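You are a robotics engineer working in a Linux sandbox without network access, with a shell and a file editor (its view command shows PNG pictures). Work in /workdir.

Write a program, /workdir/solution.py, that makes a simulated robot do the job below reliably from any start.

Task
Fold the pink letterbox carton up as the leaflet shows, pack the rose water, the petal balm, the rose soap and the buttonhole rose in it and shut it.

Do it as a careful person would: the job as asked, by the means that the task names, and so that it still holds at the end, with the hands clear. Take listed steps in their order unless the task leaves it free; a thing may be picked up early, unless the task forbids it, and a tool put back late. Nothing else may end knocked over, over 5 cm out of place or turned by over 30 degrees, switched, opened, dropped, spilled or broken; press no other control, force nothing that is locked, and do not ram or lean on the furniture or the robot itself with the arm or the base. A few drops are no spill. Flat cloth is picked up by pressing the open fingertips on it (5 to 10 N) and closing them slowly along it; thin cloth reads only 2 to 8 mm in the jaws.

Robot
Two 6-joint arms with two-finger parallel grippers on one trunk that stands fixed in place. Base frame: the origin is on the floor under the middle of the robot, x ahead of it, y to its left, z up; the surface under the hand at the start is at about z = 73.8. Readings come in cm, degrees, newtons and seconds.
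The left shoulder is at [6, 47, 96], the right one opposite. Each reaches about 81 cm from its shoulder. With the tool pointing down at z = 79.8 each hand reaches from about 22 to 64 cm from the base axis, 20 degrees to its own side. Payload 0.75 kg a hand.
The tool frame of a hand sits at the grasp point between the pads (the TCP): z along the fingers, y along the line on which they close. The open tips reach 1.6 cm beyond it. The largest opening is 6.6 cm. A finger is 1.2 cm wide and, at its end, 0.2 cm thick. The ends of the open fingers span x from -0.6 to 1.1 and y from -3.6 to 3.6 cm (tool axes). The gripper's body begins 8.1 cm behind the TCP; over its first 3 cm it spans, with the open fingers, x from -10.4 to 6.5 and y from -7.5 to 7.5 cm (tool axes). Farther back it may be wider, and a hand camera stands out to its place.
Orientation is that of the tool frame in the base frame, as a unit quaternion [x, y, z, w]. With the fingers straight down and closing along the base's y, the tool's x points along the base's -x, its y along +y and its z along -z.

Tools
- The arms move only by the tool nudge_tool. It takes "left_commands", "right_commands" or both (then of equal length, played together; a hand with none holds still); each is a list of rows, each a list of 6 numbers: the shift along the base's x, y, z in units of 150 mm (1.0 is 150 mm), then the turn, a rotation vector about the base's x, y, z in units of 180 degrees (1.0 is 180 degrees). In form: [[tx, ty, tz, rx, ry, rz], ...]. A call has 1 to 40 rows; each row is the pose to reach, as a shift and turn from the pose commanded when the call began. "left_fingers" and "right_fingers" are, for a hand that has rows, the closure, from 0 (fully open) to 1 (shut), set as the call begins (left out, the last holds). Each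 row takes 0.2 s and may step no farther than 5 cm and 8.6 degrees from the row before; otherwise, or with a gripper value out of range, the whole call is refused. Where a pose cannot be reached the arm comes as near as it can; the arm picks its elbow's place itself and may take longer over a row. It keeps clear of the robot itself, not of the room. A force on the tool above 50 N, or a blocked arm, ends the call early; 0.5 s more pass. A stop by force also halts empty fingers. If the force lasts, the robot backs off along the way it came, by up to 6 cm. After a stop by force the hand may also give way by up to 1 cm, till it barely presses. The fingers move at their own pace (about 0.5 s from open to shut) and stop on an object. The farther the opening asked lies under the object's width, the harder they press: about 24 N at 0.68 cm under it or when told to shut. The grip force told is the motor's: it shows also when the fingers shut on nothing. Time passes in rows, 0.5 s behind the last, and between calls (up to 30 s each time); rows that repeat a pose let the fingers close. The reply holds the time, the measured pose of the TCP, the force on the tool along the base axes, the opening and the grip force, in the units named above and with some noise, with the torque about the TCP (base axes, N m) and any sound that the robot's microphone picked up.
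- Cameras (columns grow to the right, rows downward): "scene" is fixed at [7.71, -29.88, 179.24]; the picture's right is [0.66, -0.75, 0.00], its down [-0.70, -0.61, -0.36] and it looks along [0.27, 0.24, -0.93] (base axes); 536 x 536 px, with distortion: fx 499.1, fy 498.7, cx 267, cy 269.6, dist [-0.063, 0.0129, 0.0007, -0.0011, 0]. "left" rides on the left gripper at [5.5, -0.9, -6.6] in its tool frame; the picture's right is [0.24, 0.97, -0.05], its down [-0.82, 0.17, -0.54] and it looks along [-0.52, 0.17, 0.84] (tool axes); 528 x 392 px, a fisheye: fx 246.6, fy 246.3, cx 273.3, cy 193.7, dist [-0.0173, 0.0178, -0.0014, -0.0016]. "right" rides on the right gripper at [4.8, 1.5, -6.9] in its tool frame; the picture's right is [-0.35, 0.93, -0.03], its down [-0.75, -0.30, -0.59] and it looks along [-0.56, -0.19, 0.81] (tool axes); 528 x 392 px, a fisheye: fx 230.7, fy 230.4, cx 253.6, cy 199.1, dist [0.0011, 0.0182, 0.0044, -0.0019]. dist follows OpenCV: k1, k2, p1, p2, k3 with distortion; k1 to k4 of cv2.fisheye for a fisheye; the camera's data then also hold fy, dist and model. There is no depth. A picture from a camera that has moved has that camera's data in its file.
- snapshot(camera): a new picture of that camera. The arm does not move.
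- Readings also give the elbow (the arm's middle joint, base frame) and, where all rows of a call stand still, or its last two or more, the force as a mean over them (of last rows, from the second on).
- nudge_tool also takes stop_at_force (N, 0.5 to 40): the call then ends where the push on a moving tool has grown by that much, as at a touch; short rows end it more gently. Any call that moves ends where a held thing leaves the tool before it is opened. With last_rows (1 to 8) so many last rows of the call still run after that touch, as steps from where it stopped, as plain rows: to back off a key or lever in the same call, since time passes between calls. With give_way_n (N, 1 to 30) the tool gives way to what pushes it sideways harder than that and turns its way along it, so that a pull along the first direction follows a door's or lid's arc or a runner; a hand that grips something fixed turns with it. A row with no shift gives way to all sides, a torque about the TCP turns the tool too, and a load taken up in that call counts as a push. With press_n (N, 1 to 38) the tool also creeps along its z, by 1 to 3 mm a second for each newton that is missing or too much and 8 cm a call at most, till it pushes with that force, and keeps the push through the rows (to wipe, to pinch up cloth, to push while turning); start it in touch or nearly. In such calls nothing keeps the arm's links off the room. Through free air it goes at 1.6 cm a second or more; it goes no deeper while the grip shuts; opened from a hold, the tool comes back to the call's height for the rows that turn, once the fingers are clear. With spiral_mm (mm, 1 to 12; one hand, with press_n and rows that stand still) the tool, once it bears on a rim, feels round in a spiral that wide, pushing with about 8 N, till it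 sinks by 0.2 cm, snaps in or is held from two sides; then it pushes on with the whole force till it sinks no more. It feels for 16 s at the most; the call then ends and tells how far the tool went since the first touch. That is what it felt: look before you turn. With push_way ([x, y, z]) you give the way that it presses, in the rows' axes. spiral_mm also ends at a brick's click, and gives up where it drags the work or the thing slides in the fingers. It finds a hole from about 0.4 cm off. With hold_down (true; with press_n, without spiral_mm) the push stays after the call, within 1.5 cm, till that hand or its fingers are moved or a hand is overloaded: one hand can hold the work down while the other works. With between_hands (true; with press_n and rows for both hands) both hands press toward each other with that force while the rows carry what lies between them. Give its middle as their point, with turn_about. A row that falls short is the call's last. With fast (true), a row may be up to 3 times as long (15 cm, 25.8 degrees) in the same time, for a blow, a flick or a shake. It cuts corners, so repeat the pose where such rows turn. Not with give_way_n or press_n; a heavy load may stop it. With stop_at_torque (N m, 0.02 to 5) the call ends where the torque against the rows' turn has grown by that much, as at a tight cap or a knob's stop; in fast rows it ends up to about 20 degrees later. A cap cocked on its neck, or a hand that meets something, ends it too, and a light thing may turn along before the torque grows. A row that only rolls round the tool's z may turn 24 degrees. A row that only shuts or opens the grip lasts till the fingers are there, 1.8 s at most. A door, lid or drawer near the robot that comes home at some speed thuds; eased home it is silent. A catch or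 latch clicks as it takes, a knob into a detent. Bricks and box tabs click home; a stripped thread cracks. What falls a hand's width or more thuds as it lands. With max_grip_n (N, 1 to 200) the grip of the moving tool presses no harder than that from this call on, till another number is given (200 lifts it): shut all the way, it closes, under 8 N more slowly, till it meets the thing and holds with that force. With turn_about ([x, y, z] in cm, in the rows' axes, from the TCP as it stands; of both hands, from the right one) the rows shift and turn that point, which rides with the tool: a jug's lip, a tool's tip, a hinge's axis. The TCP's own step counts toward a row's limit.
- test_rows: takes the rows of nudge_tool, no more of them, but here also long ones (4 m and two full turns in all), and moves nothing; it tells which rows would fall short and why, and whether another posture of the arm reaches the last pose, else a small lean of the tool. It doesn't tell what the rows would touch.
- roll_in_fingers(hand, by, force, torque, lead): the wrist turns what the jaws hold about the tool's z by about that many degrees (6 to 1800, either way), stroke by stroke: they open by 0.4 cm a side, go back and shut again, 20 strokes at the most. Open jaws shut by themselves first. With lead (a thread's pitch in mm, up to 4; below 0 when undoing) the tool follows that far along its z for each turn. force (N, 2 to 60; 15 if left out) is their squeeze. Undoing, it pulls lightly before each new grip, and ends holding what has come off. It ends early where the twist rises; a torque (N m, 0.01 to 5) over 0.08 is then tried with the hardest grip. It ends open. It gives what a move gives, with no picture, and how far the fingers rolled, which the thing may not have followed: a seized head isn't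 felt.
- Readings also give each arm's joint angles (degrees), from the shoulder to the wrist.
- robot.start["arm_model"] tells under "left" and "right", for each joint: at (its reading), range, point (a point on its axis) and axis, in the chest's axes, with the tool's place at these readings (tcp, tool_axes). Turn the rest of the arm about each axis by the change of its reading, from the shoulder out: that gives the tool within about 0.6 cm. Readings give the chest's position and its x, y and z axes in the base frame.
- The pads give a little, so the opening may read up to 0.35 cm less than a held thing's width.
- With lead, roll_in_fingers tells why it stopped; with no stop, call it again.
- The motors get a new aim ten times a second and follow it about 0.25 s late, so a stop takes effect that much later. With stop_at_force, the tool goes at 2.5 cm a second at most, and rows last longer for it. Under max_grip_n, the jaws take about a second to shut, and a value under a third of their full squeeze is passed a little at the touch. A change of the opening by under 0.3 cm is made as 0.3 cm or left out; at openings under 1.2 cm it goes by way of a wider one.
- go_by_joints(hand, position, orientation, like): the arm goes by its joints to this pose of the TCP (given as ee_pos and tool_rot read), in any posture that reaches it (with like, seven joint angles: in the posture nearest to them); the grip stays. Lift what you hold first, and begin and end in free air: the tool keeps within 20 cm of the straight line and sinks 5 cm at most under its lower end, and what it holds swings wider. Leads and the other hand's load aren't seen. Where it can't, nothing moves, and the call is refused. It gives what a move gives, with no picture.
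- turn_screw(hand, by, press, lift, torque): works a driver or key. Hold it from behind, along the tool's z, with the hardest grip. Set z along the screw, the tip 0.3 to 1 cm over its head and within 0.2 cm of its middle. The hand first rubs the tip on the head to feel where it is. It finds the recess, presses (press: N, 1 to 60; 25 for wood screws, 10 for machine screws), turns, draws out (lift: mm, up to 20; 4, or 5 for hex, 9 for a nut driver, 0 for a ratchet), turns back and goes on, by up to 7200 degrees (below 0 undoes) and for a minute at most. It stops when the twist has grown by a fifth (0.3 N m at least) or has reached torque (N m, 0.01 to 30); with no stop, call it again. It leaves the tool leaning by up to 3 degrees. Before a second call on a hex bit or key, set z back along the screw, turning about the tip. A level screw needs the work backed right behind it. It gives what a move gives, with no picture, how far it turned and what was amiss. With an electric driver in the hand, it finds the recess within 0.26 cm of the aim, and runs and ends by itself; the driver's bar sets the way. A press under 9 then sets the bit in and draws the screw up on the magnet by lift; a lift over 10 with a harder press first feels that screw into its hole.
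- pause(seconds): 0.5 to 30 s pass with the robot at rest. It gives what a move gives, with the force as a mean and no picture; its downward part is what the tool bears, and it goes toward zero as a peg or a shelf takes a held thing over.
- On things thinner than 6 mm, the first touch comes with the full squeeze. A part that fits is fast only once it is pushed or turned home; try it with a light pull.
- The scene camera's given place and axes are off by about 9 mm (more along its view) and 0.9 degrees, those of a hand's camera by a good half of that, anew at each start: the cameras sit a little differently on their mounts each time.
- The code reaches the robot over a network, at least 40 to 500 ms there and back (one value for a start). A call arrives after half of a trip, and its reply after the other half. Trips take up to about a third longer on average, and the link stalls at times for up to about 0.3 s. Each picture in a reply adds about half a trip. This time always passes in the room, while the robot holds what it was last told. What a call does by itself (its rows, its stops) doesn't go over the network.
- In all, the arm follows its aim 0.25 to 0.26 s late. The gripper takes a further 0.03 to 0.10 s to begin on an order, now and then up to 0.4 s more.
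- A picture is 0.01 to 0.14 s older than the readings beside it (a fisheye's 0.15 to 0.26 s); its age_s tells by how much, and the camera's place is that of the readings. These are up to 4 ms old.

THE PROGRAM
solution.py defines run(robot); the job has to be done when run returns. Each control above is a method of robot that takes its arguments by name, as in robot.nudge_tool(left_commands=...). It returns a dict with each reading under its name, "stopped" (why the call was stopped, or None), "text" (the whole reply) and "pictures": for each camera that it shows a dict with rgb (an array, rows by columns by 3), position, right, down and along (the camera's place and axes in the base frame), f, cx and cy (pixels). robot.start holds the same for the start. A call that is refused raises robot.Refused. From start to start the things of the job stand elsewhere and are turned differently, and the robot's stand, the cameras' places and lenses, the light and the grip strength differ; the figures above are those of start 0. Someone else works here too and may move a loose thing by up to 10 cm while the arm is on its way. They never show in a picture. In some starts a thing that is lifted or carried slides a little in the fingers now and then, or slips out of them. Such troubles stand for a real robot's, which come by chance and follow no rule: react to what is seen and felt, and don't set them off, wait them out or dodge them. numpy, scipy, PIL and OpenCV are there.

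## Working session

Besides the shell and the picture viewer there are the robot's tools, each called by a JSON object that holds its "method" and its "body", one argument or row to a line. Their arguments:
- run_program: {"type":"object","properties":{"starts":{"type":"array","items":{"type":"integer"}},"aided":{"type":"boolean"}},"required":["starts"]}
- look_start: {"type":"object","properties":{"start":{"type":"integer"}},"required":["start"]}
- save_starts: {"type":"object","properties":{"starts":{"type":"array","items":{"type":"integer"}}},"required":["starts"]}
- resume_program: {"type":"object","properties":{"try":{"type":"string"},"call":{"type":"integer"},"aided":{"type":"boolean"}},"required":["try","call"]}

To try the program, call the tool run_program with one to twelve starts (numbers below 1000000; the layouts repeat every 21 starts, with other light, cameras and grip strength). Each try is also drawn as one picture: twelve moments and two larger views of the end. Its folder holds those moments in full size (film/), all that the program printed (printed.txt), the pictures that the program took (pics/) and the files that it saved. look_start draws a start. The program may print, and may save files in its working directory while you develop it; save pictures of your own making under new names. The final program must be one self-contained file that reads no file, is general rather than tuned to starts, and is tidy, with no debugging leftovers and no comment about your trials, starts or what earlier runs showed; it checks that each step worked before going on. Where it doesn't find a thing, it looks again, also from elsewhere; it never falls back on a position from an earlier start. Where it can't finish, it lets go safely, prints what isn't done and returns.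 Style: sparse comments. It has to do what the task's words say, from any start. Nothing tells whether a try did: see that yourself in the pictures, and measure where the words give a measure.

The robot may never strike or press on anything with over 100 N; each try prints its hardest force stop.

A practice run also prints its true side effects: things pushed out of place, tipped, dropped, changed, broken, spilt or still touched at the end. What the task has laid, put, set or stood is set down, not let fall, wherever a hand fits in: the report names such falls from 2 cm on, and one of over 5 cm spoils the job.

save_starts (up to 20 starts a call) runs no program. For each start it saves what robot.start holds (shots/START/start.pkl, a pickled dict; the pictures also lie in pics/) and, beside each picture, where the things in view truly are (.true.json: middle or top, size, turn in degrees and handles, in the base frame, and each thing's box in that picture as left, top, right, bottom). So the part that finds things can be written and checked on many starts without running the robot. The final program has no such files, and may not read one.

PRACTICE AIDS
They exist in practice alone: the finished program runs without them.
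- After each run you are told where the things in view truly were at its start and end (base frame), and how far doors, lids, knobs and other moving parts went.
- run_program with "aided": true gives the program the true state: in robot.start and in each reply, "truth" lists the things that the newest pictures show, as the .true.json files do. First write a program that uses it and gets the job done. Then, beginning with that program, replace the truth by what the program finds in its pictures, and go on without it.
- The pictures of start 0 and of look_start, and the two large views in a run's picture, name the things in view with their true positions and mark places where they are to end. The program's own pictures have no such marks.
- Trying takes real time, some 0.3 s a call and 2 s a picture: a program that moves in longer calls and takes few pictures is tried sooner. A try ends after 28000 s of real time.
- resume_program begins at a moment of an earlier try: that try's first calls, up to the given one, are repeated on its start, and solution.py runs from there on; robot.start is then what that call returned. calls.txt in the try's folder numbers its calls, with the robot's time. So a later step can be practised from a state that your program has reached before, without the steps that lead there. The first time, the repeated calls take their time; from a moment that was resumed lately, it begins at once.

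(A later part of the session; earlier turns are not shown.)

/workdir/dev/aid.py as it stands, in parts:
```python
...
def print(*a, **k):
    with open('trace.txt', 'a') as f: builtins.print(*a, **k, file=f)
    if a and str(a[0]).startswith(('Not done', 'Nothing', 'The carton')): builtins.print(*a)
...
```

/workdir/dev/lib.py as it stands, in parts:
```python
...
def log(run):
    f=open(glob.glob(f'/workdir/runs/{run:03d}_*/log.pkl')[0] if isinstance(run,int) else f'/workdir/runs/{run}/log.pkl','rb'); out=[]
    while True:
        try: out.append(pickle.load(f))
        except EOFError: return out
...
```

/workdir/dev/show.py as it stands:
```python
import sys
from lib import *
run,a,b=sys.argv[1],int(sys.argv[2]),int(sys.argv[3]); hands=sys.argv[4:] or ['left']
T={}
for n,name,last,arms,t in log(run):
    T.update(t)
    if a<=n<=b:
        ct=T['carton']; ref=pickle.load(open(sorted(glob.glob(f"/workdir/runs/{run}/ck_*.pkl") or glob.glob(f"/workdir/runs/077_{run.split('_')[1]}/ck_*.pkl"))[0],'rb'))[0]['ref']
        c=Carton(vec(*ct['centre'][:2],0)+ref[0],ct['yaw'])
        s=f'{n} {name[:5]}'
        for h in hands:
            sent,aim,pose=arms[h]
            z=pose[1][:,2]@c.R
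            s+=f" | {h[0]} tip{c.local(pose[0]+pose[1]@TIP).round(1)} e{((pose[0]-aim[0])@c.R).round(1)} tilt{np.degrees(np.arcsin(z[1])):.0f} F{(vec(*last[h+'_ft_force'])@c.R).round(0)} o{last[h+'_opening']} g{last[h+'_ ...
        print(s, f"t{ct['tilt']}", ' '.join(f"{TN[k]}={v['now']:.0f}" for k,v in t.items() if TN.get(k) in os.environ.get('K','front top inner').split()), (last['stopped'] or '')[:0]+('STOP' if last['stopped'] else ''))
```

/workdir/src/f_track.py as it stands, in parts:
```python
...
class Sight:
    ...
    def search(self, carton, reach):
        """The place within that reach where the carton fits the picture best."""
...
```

```bash
cd /workdir && cat src/g_gifts.py src/e_calibrate.py; cat runs/084_start8/printed.txt | head -20; ls runs/084_start8 runs/084_start8/pics | head -80
```

```text
# ---------------------------------------------------------------- finding the gifts

# name: length, width, height, grip force
GIFTS = {'rose water': (7.2, 3.2, 2.6, 12), 'rose soap': (5.6, 3.6, 2.2, 10), 'petal balm': (5.0, 5.0, 2.4, 12),
         'buttonhole rose': (11.6, 0.8, 4.0, 6)}
WATER, SOAP, BALM, ROSE = GIFTS

CELL, PATCH = 0.3, 30
TINTS = {'pale': (-0.3, 0.7, 0.6), 'red': (1, -1, 0), 'green': (-0.7, 1, -0.3), 'blue': (-1, 0, 1), 'light': (1, 0, 0)}


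def gift_marks(name, along, size):
    """What a gift looks like from above: a tint, where it is strong, where it is weak, and by about how much."""
    x, y = np.meshgrid(*[np.float32(CELL / size * np.arange(-PATCH, PATCH + 1))] * 2)
    u, v = x * float(cos(along)) + y * float(sin(along)), y * float(cos(along)) - x * float(sin(along))

    def box(length, width, middle=0.0):
        return np.clip(0.5 + np.minimum(length / 2 - abs(u - middle), width / 2 - abs(v)) / CELL, 0, 1)

    def disc(radius):
        return np.clip(0.5 + (radius - np.hypot(u, v)) / CELL, 0, 1)

    if name == WATER:
        label, rim, near = box(4.2, 2.4), box(5.8, 3.6) - box(4.6, 2.6), box(7.4, 5.2)
        return [('blue', rim, label, 0.2), ('blue', rim, box(11, 9) - near, 0.8), ('blue', near, box(11, 9) - near, 0.5),
                *[('light', label * half, rim * half, 0.45) for s in (1, -1) for half in (s * u > 1.6, s * v > 0.6)]]
    if name == SOAP:
        band, round_it = box(2.2, 3.4), box(8, 6) - box(6, 4)
        return [('red', band, round_it, 0.5), *[mark for s in (1, -1) for end in [box(1.5, 3.3, 2 * s)]
                                                for mark in (('red', band, end, 0.7), ('pale', end, round_it * (s * u > 1), 0.3))]]
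    if name == BALM:
        sectors = [x * cos(a) + y * sin(a) > 0.96 * np.hypot(x, y) for a in range(0, 360, 30)]
        return [('pale', (disc(2.4) - disc(1.8)) * sector, (disc(3.2) - disc(2.6)) * sector, 0.3) for sector in sectors]
    return [('red', disc(1.5), disc(3.3) - disc(2.5), 0.8), ('green', box(3, 0.7, 3.7), disc(1.5), 1.3),
            *[('green', box(5.5, 0.6, 5.4), (box(5.5, 3, 5.4) - box(5.5, 1.4, 5.4)) * (s * v > 0), 0.2) for s in (1, -1)]]


@lru_cache
def gift_patterns(name):
    """Directions in which a gift may lie, in several sizes, and for each of its marks the tint and the filters."""
    shapes = [(along, size) for along in range(0, {BALM: 1, ROSE: 360}.get(name, 180), 4) for size in np.linspace(0.88, 1.12, 5 - 2 * (name == ROSE))]
    return [along for along, _ in shapes], [
        (marks[0][0], np.float32([(strong / strong.sum() - weak / weak.sum()).ravel() / by for _, strong, weak, by in marks]).T)
        for marks in zip(*[gift_marks(name, *shape) for shape in shapes])]


def sightings(view, table, names, corners):
    """Blobs in a top view of the table and how much each is like a gift: likeness, name, middle, direction."""
    xs, ys = (np.arange(low - 11, high + 11, CELL) for low, high in zip(*corners))
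    ground = np.stack(np.meshgrid(xs, ys, table), -1)[:, :, 0]
    pixels = view.project(ground + 2.3 * UP)
    top = np.log(sample(cv2.GaussianBlur(view.rgb, (0, 0), 0.6), pixels) + 12)
    tints = {tint: top @ np.float32(mix) for tint, mix in TINTS.items()}
    seen = 1 - cv2.blur(np.float32(sample(robot_mask(view), pixels, 1, True)), (23, 23))
    tints['pale'] = cv2.morphologyEx(tints['pale'], cv2.MORPH_CLOSE, np.ones((3, 3)))
    for name in names:
        main, blur, reach = tints[{WATER: 'blue', BALM: 'pale'}.get(name, 'red')], 3 if name == SOAP else 5, PATCH + 7
        blobs = (seen * (cv2.GaussianBlur(main, (0, 0), blur) - cv2.GaussianBlur(main, (0, 0), 2 * blur)))[reach:-reach, reach:-reach]
        peaks = np.argwhere((blobs == cv2.dilate(blobs, np.ones((15, 15)))) & (blobs > 0.02))
        alongs, marks = gift_patterns(name)
        for j, i in sorted(peaks, key=lambda peak: -blobs[tuple(peak)])[:{BALM: 30, ROSE: 6}.get(name, 14)]:
            patches = {tint: sliding_window_view(tints[tint], (2 * PATCH + 1,) * 2)[j:j + 15, i:i + 15].reshape(225, -1) for tint in dict(marks)}
            contrasts = np.array([patches[tint] @ filters for tint, filters in marks]).clip(0.02)
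            cell, shape = np.unravel_index(np.log(np.arcsinh(contrasts)).sum(0).argmax(), contrasts.shape[1:])
            at = j + PATCH + cell // 15, i + PATCH + cell % 15
            yield np.exp(np.log(np.tanh(contrasts[:, cell, shape])).mean()) * (seen[at] if name == BALM else 1), name, ground[at], alongs[shape]


def find_gifts(views, table, corners=((16, -78), (86, 78)), lenience=0.0):
    """The middle and the direction of each gift that the pictures show. Those that could pass for another are settled first."""
    seen, found = [sighting for view in views for sighting in sightings(view, table, GIFTS, corners)], {}
    for name, least in ((WATER, 0.6), (ROSE, 0.6), (SOAP, 0.75 - lenience), (BALM, 0.85 - lenience)):
        likeness, _, at, along = max((s for s in seen if s[1] == name), key=lambda s: s[0], default=[0] * 4)
        if likeness > least:
            found[name] = at + 3.2 * (name == ROSE) * vec(cos(along), sin(along), 0), along
            seen = [s for s in seen if np.linalg.norm(s[2] - at) > 3]
    return found


def bare_table(views, table, known):
    """Function that tells how much of some discs is seen to have the colour that the table has at the known points."""
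    def colours(view, points):
        tone = np.log(sample(view.rgb, view.project(np.column_stack([points, np.full(len(points), table)]))[None])[0] + 12)
        return tone - 0.8 * tone.mean(1, keepdims=True)

    def share(discs, radius):
        points = (discs[:, None] + radius * np.array([(0, 0)] + [(cos(a), sin(a)) for a in range(0, 360, 45)])).reshape(-1, 2)
        return max([(np.linalg.norm(colours(view, points) - wood, axis=1) < 0.15).mean() for view, wood in woods], default=0)

    seen = [(view, known[sample(robot_mask(view), view.project(np.column_stack([known, np.full(len(known), table)]))[None], 1, True)[0] == 0])
            for view in views]
    woods = [(view, np.median(colours(view, points), axis=0)) for view, points in seen if len(points) > 5]
    return share


# ---------------------------------------------------------------- calibration

def hand_axes(hand, p, z, roll=0):
    """Tool axes with the fingers along z; at roll 0 the hand camera is on the shoulder's side."""
    return frame(z, rot(UP, roll) @ ((shoulder(hand) - p) * [1, 1, 0]))


def parked(hand, x=30, y=45):
    return vec(x, y * SIDE[hand], 106), DOWN


def survey_poses(hand, carton):
    middle = carton.at(0, 6, 0)
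    middle[1] = SIDE[hand] * min(SIDE[hand] * middle[1], 6)
    for ahead, aside, height, out, across, roll in (
            (-2, 10, 22, 10, 0, 0), (-8, 10, 13, -10, 20, 60), (2, 8, 12, 15, 25, 110), (-6, -4, 12, 38, 5, 70),
            (4, 0, 13, 40, -15, 10), (-8, -2, 11, 30, -25, -50), (0, 6, 12, 25, -20, -110), (2, 16, 13, -5, -15, -70),
            (-8, 6, 10, 20, 15, -40), (-4, 12, 9, 5, -25, 30)):
        p = middle + vec(ahead, aside * SIDE[hand], height)
        p[0] = max(p[0], 32)
        way = unit((p - shoulder(hand)) * [1, 1, 0])
        choices = [hand_axes(hand, p, rot(way, across * SIDE[hand]) @ lean(way, out - less), roll * SIDE[hand]) for less in range(0, 50, 5)]
        R = next((R for R in choices if joints(hand, p, R)[4] > 22), choices[-1])
        yield p - way * max(0, stretch(hand, p, R) - 57), R


def solve_calibration(rig, blank, sights):
    """Fit both arms' offsets, their cameras' mounts and the blank's place to the camera poses seen against the blank."""
    def apply(x):
        for k, arm in enumerate(rig.arms.values()):
            arm.offsets, arm.shift, arm.mount = np.split(x[4 + 15 * k:19 + 15 * k], [6, 9])
        return Carton(blank.origin + x[:3], blank.yaw + x[3])

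    def misses(x):
        carton, rows = apply(x), []
        for hand, q, tool_p, tool_R, weight in sights:
            arm = rig.arms[hand]
            _, _, p, R = arm_chain(hand, q + arm.offsets)
            shift = p + arm.shift + R @ arm.mount[:3] - carton.at(*tool_p)
            rows.append(weight @ np.r_[shift, turn_of(R @ turn(arm.mount[3:]) @ (carton.R @ tool_R).T)])
        return np.r_[np.concatenate(rows), x / spread]

    spread = np.r_[[5] * 4, ([0.5, 0.5, 0.5, 3, 3, 3] + [0.4] * 3 + [0.7] * 3 + [0.5] * 3) * 2]
    fit = least_squares(misses, np.zeros(34), loss='soft_l1')
    DEV['calfit'] = fit.x, np.linalg.norm(fit.fun[:-34].reshape(-1, 6), axis=1)  # dev
    return apply(fit.x)


def survey(rig, scene, blank):
    """Calibrate the arms and all three cameras against the blank; gives its place."""
    for arm in rig.arms.values():
        arm.offsets, arm.shift, arm.mount = np.zeros(6), np.zeros(3), np.zeros(6)
    x, _, _ = fit_camera(scene, blank, blank.origin, spans=(8, 8, 5, 3, 3))
    scene = scene.moved(x[:3], x[3:], blank.origin)
    sights, carton = [], blank
    for hand, arm in rig.arms.items():
        for k, pose in enumerate(survey_poses(hand, blank)):
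            if rig.move({hand: arm.route(pose, 0)[1:]}, step=4):
                rig.go(hand, pose)
            view = rig.picture(hand)
            guess = arm.true_view(view)
            R = guess.R @ view.R.T
            start = np.r_[guess.p - R @ (view.p - arm.raw[0]) - arm.raw[0], turn_of(R)]
            x, information, support = fit_camera(view, carton, arm.raw[0], start)
            for nudge in np.r_[np.eye(6)[:2], -np.eye(6)[:2]] * 2.5:
                if support < 0.7:
                    x, information, support = max((x, information, support), fit_camera(view, carton, arm.raw[0], start + nudge),
                                                  key=lambda fit: fit[2])
            DEV.setdefault('cal', []).append((hand, view, arm.raw, arm.sent, arm.going.copy(), x, support, arm.opening))  # dev
            if support > 0.6:
                weight = np.linalg.cholesky(np.linalg.inv(np.linalg.inv(information) + np.diag(np.repeat([0.06, 0.15], 3) ** 2))).T
                sights.append((hand, arm.q, carton.local(arm.raw[0] + x[:3]), carton.R.T @ turn(x[3:]) @ arm.raw[1], weight))
            if sights and k in (0, 2, 5, 9):
                carton = solve_calibration(rig, blank, sights)
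        if rig.move({hand: arm.route(parked(hand), 0)}, step=4):
            rig.go(hand, parked(hand))
    rig.scene = scene.moved(carton.origin - blank.origin, UP * (carton.yaw - blank.yaw), blank.origin)
    return carton


def calibrate(rig):
    """Find the blank and survey it; begin anew, with the arms elsewhere, if it is hidden or has been moved meanwhile."""
    for aside in (45, 60, 32, 45):
        for hand in HANDS:
            rig.go(hand, parked(hand, 30, aside))
        scene = rig.picture('scene')
        score, blank = find_blank(scene, 74.2)
        if score > 0.25:
            carton = survey(rig, scene, blank)
            if carton.apart(track([rig.view('scene')], [1], carton, [{}], 10)) < 0.4:
                return carton
    raise Failed('the flat carton is not to be seen lying still')


runs/084_start8:
calls.txt
ck_209.pkl
film
film.png
log.pkl
looks.pkl
pics
printed.txt
solution.py
trace.txt

runs/084_start8/pics:
185_right.json
185_right.png
196_scene.json
196_scene.png
197_left.json
197_left.png
198_right.json
198_right.png
216_scene.json
216_scene.png
217_left.json
217_left.png
218_right.json
218_right.png
220_scene.json
220_scene.png
221_left.json
221_left.png
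222_right.json
222_right.png
236_scene.json
236_scene.png
237_left.json
237_left.png
238_right.json
238_right.png
244_scene.json
244_scene.png
245_left.json
245_left.png
246_right.json
246_right.png
```

```bash
cd /workdir/dev && export OMP_NUM_THREADS=1 OPENBLAS_NUM_THREADS=1; python3 show.py 084_start8 151 209 right left | cut -c1-230; cat ../runs/084_start8/trace.txt
```

```text
152 nudge | r tip[  6.6 -20.1   6. ] e[ 0. -0. -0.] tilt30 F[2. 0. 3.] o5.6 g0.0 | l tip[-0.   6.2  0.8] e[-0.  -0.2  0.2] tilt-35 F[-1.  2. 29.] o6.59 g0.1 t0 front=40 top=11 inner=17 
153 nudge | r tip[ 6.7 -6.9  3.8] e[ 0.2 -0.   0.2] tilt12 F[-8. -6.  8.] o5.62 g0.3 | l tip[-0.   6.2  0.8] e[-0.  -0.2  0.2] tilt-35 F[ 0.  0. 28.] o6.59 g0.5 t0 front=91 top=43 inner=74 
154 nudge | r tip[ 6.3 -6.5  2.4] e[-0.2  0.3 -0.2] tilt2 F[-8. -5.  6.] o4.25 g0.9 | l tip[-0.   6.2  0.8] e[-0.  -0.2  0.2] tilt-35 F[-1.  0. 29.] o6.59 g0.2 t0 front=88 top=44 inner=95 
155 nudge | r tip[ 6.3 -6.8  1.9] e[-0.2  0.1 -0. ] tilt-8 F[-14. -11.   9.] o3.43 g5.6 | l tip[0.  6.2 0.8] e[ 0.  -0.2  0.2] tilt-35 F[ 1. -0. 28.] o6.59 g0.6 t0 front=90 top=44 inner=106 
156 nudge | r tip[ 6.4 -7.8  1.9] e[-0.  -0.   0.1] tilt1 F[ 9.  7. -2.] o0.82 g22.0 | l tip[-0.   6.2  0.8] e[ 0.1 -0.2  0.2] tilt-35 F[-1.  2. 33.] o6.59 g0.4 t0 front=90 top=58 inner=121 
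157 nudge | r tip[ 6.5 -7.8  1.9] e[ 0.  -0.   0.7] tilt-0 F[-14. -10.  20.] o0.82 g22.5 | l tip[-0.   6.2  0.8] e[ 0.1 -0.2  0.2] tilt-35 F[ 1. -0. 26.] o6.59 g0.2 t0 front=90 top=60 inner=120 
158 nudge | r tip[ 6.4 -7.9  1.9] e[ 0.  -0.   0.7] tilt-0 F[-12. -10.  20.] o0.82 g22.8 | l tip[-0.  6.  1.] e[ 0.2 -0.3  0.4] tilt-35 F[-6.  5.  2.] o6.58 g0.1 t0 front=90 top=60 inner=119 
159 nudge | r tip[ 6.4 -7.9  1.9] e[ 0.  -0.   0.7] tilt-0 F[-12.  -9.  20.] o0.82 g22.6 | l tip[-0.4  6.2  7.3] e[-0.2 -0.1 -0.3] tilt-35 F[ 0. -1. -4.] o6.58 g0.0 t0 front=90 top=60 inner=119 
160 nudge | r tip[ 6.3 -7.9  1.9] e[ 0.  -0.   0.7] tilt-0 F[-11.  -8.  21.] o0.82 g22.1 | l tip[-7.3 -7.7  7.3] e[-0.1  0.  -0.2] tilt-32 F[-1.  7.  4.] o0.0 g26.0 t0 front=90 top=60 inner=119 
164 nudge | r tip[ 6.3 -7.9  1.9] e[ 0.  -0.   0.7] tilt-0 F[-10.  -8.  20.] o0.82 g23.2 | l tip[-7.3 -7.5  6.9] e[-0.2 -0.  -0.3] tilt-33 F[ 0. -3.  2.] o0.0 g25.4 t0 front=90 top=60 inner=119 
165 nudge | r tip[ 6.4 -7.9  1.9] e[0.  0.  0.7] tilt-0 F[-11.  -7.  20.] o0.82 g22.4 | l tip[-6.9 -7.2  6.9] e[ 0.2  0.3 -0.3] tilt-32 F[ 0. -1. -5.] o0.0 g25.9 t0 front=90 top=60 inner=119 
166 nudge | r tip[ 6.4 -7.9  1.9] e[0.  0.  0.7] tilt-0 F[-11.  -8.  20.] o0.82 g22.5 | l tip[-7.1 -7.5  7.3] e[-0.  -0.1  0.1] tilt-32 F[ 0.  0. -4.] o0.0 g25.5 t0 front=90 top=60 inner=119 
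167 nudge | r tip[ 6.4 -7.9  1.9] e[0.  0.  0.7] tilt-0 F[-10.  -8.  20.] o0.82 g22.8 | l tip[-7.3 -7.6  5.9] e[-0.2 -0.1 -0.1] tilt-32 F[ 1. -2. 16.] o0.0 g26.4 t0 front=90 top=62 inner=118 
168 nudge | r tip[ 6.4 -7.9  1.9] e[0.  0.  0.7] tilt-0 F[-11.  -8.  22.] o0.82 g22.0 | l tip[-7.2 -7.5  7. ] e[-0.1 -0.1 -0.2] tilt-32 F[ 1. -0. -4.] o0.0 g26.1 t0 front=90 top=62 inner=118 
169 nudge | r tip[ 6.4 -7.9  1.9] e[0.  0.  0.7] tilt-0 F[-11.  -8.  22.] o0.82 g23.0 | l tip[-7.1 -8.   7.6] e[ 0.  -0.2  0.4] tilt-32 F[-4. 12.  3.] o0.0 g25.6 t0 front=90 top=62 inner=118 
170 nudge | r tip[ 6.4 -7.9  1.9] e[0.  0.  0.7] tilt-0 F[-10.  -7.  21.] o0.82 g23.1 | l tip[-7.1 -7.9  7.1] e[ 0.  -0.  -0.1] tilt-33 F[ 1. -1.  4.] o0.0 g25.2 t0 front=90 top=62 inner=118 
171 nudge | r tip[ 6.4 -7.8  1.9] e[0.1 0.  0.7] tilt-0 F[-10.  -9.  18.] o0.82 g22.9 | l tip[-7.  -7.7  5.8] e[ 0.1  0.1 -0.2] tilt-32 F[-1.  2. 19.] o0.0 g26.1 t0 front=90 top=66 inner=114 
172 nudge | r tip[ 6.4 -7.8  1.9] e[0.1 0.  0.7] tilt-0 F[-13.  -9.  21.] o0.82 g23.2 | l tip[-7.1 -7.5  5.9] e[-0.   0.4 -1.3] tilt-32 F[ 3. -9. -8.] o0.0 g26.3 t0 front=90 top=67 inner=113 
173 nudge | r tip[ 6.4 -7.8  1.9] e[0.1 0.  0.7] tilt-0 F[-8. -7. 20.] o0.82 g22.8 | l tip[-7.1 -7.1  6.7] e[-0.   0.  -0.5] tilt-32 F[  3. -12.  -5.] o0.0 g25.3 t0 front=90 top=67 inner=113 
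174 nudge | r tip[ 6.4 -7.8  1.9] e[0.1 0.  0.7] tilt-0 F[-9. -8. 20.] o0.82 g23.6 | l tip[-6.9 -7.   7.1] e[ 0.1  0.1 -0.1] tilt-32 F[  4. -12.  -7.] o0.0 g25.7 t0 front=90 top=67 inner=113 
175 nudge | r tip[ 6.4 -7.8  1.9] e[0.1 0.  0.7] tilt-0 F[-9. -7. 19.] o0.82 g23.0 | l tip[-7.  -6.4  4.6] e[ 0.1  0.6 -1.4] tilt-31 F[-1.  0. 15.] o0.0 g25.4 t0 front=90 top=67 inner=113 
176 nudge | r tip[ 6.3 -7.8  1.9] e[0.1 0.1 0.7] tilt-0 F[-10.  -8.  19.] o0.82 g22.6 | l tip[-7.  -6.6  6.8] e[ 0.1  0.5 -0.4] tilt-32 F[ 2. -5. -5.] o0.0 g26.3 t0 front=90 top=67 inner=113 
177 nudge | r tip[ 6.4 -7.9  1.8] e[0.2 0.2 0.7] tilt0 F[2. 1. 7.] o0.82 g22.8 | l tip[-7.1 -6.8  6.8] e[ 0.1  0.5 -0.4] tilt-32 F[ 1. -1. -4.] o0.0 g25.4 t0 front=90 top=67 inner=113 
178 nudge | r tip[ 6.  -7.9  8.2] e[-0.  0. -0.] tilt-0 F[-1. -0. -4.] o6.6 g0.0 | l tip[-7.2 -6.7  6.8] e[ 0.1  0.5 -0.4] tilt-32 F[ 2. -1. -4.] o0.0 g25.9 t0 front=56 top=38 inner=71 
179 nudge | r tip[ 6.  -7.9  8.2] e[-0.  0. -0.] tilt-0 F[ 0. -0. -5.] o6.6 g0.1 | l tip[-7.4 -0.  13.4] e[-0.  -0.1  0.4] tilt-33 F[  3. -10.  -5.] o0.0 g25.5 t0 front=52 top=38 inner=70 
183 nudge | r tip[ 6.  -7.9  8.2] e[-0.  0.  0.] tilt-0 F[ 0. -0. -5.] o6.6 g0.0 | l tip[-0.   6.4  2.2] e[ 0.   0.1 -0.3] tilt-35 F[-1.  1.  3.] o6.58 g0.0 t0 front=52 top=38 inner=70 
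187 nudge | r tip[ 5.7 -7.9  8.2] e[-0.  0.  0.] tilt-0 F[-1. -1. -5.] o6.6 g0.1 | l tip[0.1 6.4 0.8] e[0.1 0.1 0.2] tilt-35 F[-2.  5. 24.] o6.59 g0.6 t0 front=52 top=38 inner=70 
188 nudge | r tip[ 5.7 -7.9  8.2] e[-0.  0.  0.] tilt-0 F[-1.  0. -5.] o6.6 g0.0 | l tip[0.1 6.4 0.8] e[0.2 0.1 0.2] tilt-35 F[ 2.  2. 29.] o6.59 g0.7 t0 front=52 top=38 inner=70 
189 nudge | r tip[  6.3 -11.1   5. ] e[ 0.1 -0.1 -0. ] tilt54 F[-7. -2.  3.] o6.6 g0.0 | l tip[0.1 6.5 0.8] e[0.2 0.1 0.2] tilt-35 F[ 2.  1. 28.] o6.59 g0.7 t0 front=52 top=38 inner=70 
190 nudge | r tip[  6.4 -10.2   4.1] e[ 0.2 -0.1 -0. ] tilt54 F[-8. -2.  3.] o6.6 g0.1 | l tip[0.1 6.5 0.8] e[0.2 0.1 0.2] tilt-35 F[ 2.  2. 28.] o6.59 g0.3 t0 front=52 top=38 inner=70 
191 nudge | r tip[ 6.3 -6.4  3.1] e[-0.  -0.2 -0.5] tilt12 F[-9. -6.  3.] o4.91 g0.2 | l tip[0.1 6.5 0.8] e[0.2 0.1 0.2] tilt-35 F[ 1.  2. 28.] o6.59 g0.2 t0 front=82 top=43 inner=86 
192 nudge | r tip[ 5.9 -6.5  1.6] e[-0.3 -0.1 -1. ] tilt1 F[-11.  -7.   3.] o4.19 g0.0 | l tip[0.1 6.5 0.8] e[0.2 0.  0.2] tilt-35 F[ 1.  0. 30.] o6.59 g0.6 t0 front=86 top=49 inner=94 
193 nudge | r tip[ 6.  -6.8  1.2] e[-0.3 -0.3 -0.7] tilt-8 F[-14. -11.   4.] o3.46 g2.1 | l tip[0.1 6.5 0.8] e[0.2 0.  0.2] tilt-35 F[ 2.  0. 28.] o6.59 g0.7 t0 front=90 top=51 inner=102 
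194 nudge | r tip[ 6.1 -7.8  1.3] e[ 0.  -0.3 -0.6] tilt1 F[14. 10. -7.] o0.82 g30.4 | l tip[-0.   6.5  0.8] e[0.2 0.1 0.2] tilt-35 F[ 1.  1. 24.] o6.58 g0.1 t0 front=90 top=59 inner=120 
195 nudge | r tip[ 6.2 -7.8  1. ] e[ 0.1 -0.3 -0.2] tilt-0 F[-6. -5. 10.] o0.9 g6.3 | l tip[-0.   6.5  0.8] e[0.2 0.1 0.2] tilt-35 F[ 2.  0. 24.] o6.58 g0.1 t0 front=90 top=61 inner=119 
196 nudge | r tip[ 6.1 -7.8  0.9] e[ 0.  -0.3 -0.3] tilt-0 F[-7. -6. 10.] o0.89 g6.6 | l tip[-0.1  6.4  0.9] e[0.2 0.  0.3] tilt-35 F[-7.  7.  6.] o6.59 g0.4 t0 front=90 top=61 inner=119 
197 nudge | r tip[ 6.1 -7.8  0.9] e[ 0.  -0.3 -0.3] tilt-0 F[-6. -5. 11.] o0.89 g6.7 | l tip[-0.2  6.5  7.3] e[ 0.1  0.2 -0.3] tilt-35 F[ 0.  1. -5.] o6.58 g0.2 t0 front=90 top=61 inner=118 
198 nudge | r tip[ 6.1 -7.8  0.9] e[ 0.  -0.3 -0.3] tilt-0 F[-5. -6. 10.] o0.89 g6.2 | l tip[-7.5 -7.2  7.3] e[-0.1  0.  -0.2] tilt-33 F[-2.  7.  4.] o0.0 g23.5 t0 front=90 top=61 inner=118 
202 nudge | r tip[ 6.1 -7.8  0.9] e[ 0.  -0.3 -0.3] tilt-0 F[-6. -6. 11.] o0.89 g6.6 | l tip[-7.4 -7.4  7.1] e[-0.   0.1 -0.1] tilt-33 F[-3. 11.  3.] o0.0 g23.3 t0 front=90 top=61 inner=118 
203 nudge | r tip[ 6.1 -7.9  0.6] e[ 0.1 -0.4 -0.6] tilt-0 F[-5. -5.  7.] o0.89 g6.9 | l tip[-7.6 -7.6  5.7] e[-0.1 -0.1 -0.3] tilt-33 F[-0. -2. 17.] o0.0 g23.9 t0 front=90 top=80 inner=100 
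204 nudge | r tip[ 6.1 -7.8  0.7] e[ 0.1 -0.3 -0.5] tilt-1 F[-8. -8. -3.] o0.9 g6.8 | l tip[-7.6 -7.6  5.7] e[-0.1 -0.1 -0.3] tilt-33 F[-0. -1. 19.] o0.0 g23.7 t0 front=90 top=80 inner=100 
205 nudge | r tip[ 6.1 -7.4  8.1] e[ 0.   0.1 -0.1] tilt-0 F[-1. -0. -5.] o6.6 g0.1 | l tip[-7.6 -7.6  5.7] e[-0.1 -0.1 -0.3] tilt-33 F[-1. -1. 18.] o0.0 g23.6 t0 front=90 top=80 inner=99 
206 nudge | r tip[ 5.9 -7.3  8.1] e[ 0.   0.1 -0.1] tilt-0 F[ 1. -1. -4.] o6.6 g0.1 | l tip[-7.5  0.4 12.9] e[ 0.  -0.  -0.1] tilt-33 F[  3. -10.  -4.] o0.0 g22.7 t0 front=90 top=80 inner=99 
resumed /workdir/runs/083_start8/ck_151.pkl
402s lock the front [163] c43.4,-7.0 y0 front=90 inner=119 fe-=90 side-=88 fe+=90 side+=88 top=60 a0.59 
  press [-7.17 -7.69  5.89] 15.8 0.82 [167] c43.4,-7.0 y0 
  press [-6.9  -7.85  5.85] 18.9 0.82 [171] c43.4,-7.0 y0 inner=114 top=66
  press [-6.93 -6.54  4.62] 15.3 0.82 [175] c43.4,-7.0 y0 
437s lock the front [182] c43.7,-6.9 y0 front=52 inner=70 fe-=86 fe+=87 top=38 a0.59 
475s lock the front [201] c44.0,-7.0 y1 front=90 inner=118 fe-=90 fe+=90 top=61 a0.58  ERR [-0.43  0.07] -0.4
  !! 203 {'heard': 'click, click'}
  press [-7.13 -7.7   5.71] 17.2 0.89 [203] c44.0,-7.0 y1 inner=100 top=80
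491s lock the front [209] c44.1,-7.2 y2 front=90 inner=99 top=80 a0.52  ERR [-0.37  0.03] -0.0
```

```bash
cd /workdir/dev && export OMP_NUM_THREADS=1 OPENBLAS_NUM_THREADS=1; sed -n '156,158p;194,196p' ../runs/084_start8/calls.txt | cut -c1-300; cat > /tmp/q.py <<'E'
from lib import *
for run in sorted(glob.glob('/workdir/runs/0[78][0-9]_*')):
    r=run.split('/')[-1]
    if not os.path.exists(run+'/log.pkl'): continue
    calls={}
    for l in open(run+'/calls.txt'):
        m=re.match(r'\s*(\d+)',l)
        if m: calls[int(m[1])]=l
    L=log(r); out=[]
    for i,(n,name,last,arms,t) in enumerate(L):
        if re.search(r'max_grip_n\W+6\b',calls.get(n,'')):
            h='right' if r.split('start')[1] in ('6','7','8') else 'left'
            out.append(f"{n}: g{L[i-1][2][h+'_finger_force']}->{last[h+'_finger_force']} o{last[h+'_opening']} {last.get('heard','')}")
    if out: print(r,out)
E
python3 /tmp/q.py 2>&1 || (cp /tmp/q.py q.py; python3 q.py)
```

```text
156 390.7 s nudge_tool
157 393.6 s nudge_tool
158 395.6 s nudge_tool
194 464.8 s nudge_tool
195 467.6 s nudge_tool
196 469.3 s nudge_tool
Traceback (most recent call last):
  File "/tmp/q.py", line 1, in <module>
    from lib import *
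ModuleNotFoundError: No module named 'lib'
```

```bash
cd /workdir/dev && export OMP_NUM_THREADS=1 OPENBLAS_NUM_THREADS=1; cat > q.py <<'E'
from lib import *
for run in sorted(glob.glob('/workdir/runs/0[78][0-9]_*')):
    r=run.split('/')[-1]
    if not os.path.exists(run+'/log.pkl') or int(r[:3])<77: continue
    L=log(r); out=[]
    h='right' if r.split('start')[1] in ('6','7','8') else 'left'
    for i,(n,name,last,arms,t) in enumerate(L):
        if i>1 and 3.2<L[i-2][2][h+'_opening']<3.7 and 0.7<L[i-1][2][h+'_opening']<1.25 and 'inner wall' in L[i-2][4] and L[i-2][4]['inner wall']['now']+L[i-2][4].get('wall top',{'now':0})['now']<165:
            out.append(f"{n}: g{L[i-1][2][h+'_finger_force']}->{last[h+'_finger_force']} o{L[i-1][2][h+'_opening']}->{last[h+'_opening']} top{t.get('wall top',{}).get('now')} {last.get('heard','')}")
    if out: print(r,*out,sep='\n   ')
E
python3 q.py
```

```text
079_start1
   169: g31.4->31.1 o0.81->0.81 top59.5 
   183: g32.9->7.8 o0.81->0.91 top80.4 click, click
083_start2
   315: g25.7->6.1 o0.83->0.88 top62.7 
   330: g30.1->5.1 o0.83->0.92 top60.4 
083_start7
   176: g32.9->6.1 o0.8->0.91 top60.9 
   191: g32.5->7.2 o0.8->0.88 top60.8 
   206: g30.1->6.9 o0.84->0.91 top60.7 
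083_start8
   157: g33.1->5.4 o0.8->0.91 top59.6 
   173: g31.8->4.8 o0.81->0.9 top60.1 
   188: g33.3->4.6 o0.82->0.92 top60.0 
   203: g33.3->4.2 o0.85->0.91 top60.0 
084_start8
   157: g22.0->22.5 o0.82->0.82 top59.9 
   195: g30.4->6.3 o0.82->0.9 top60.8 
```

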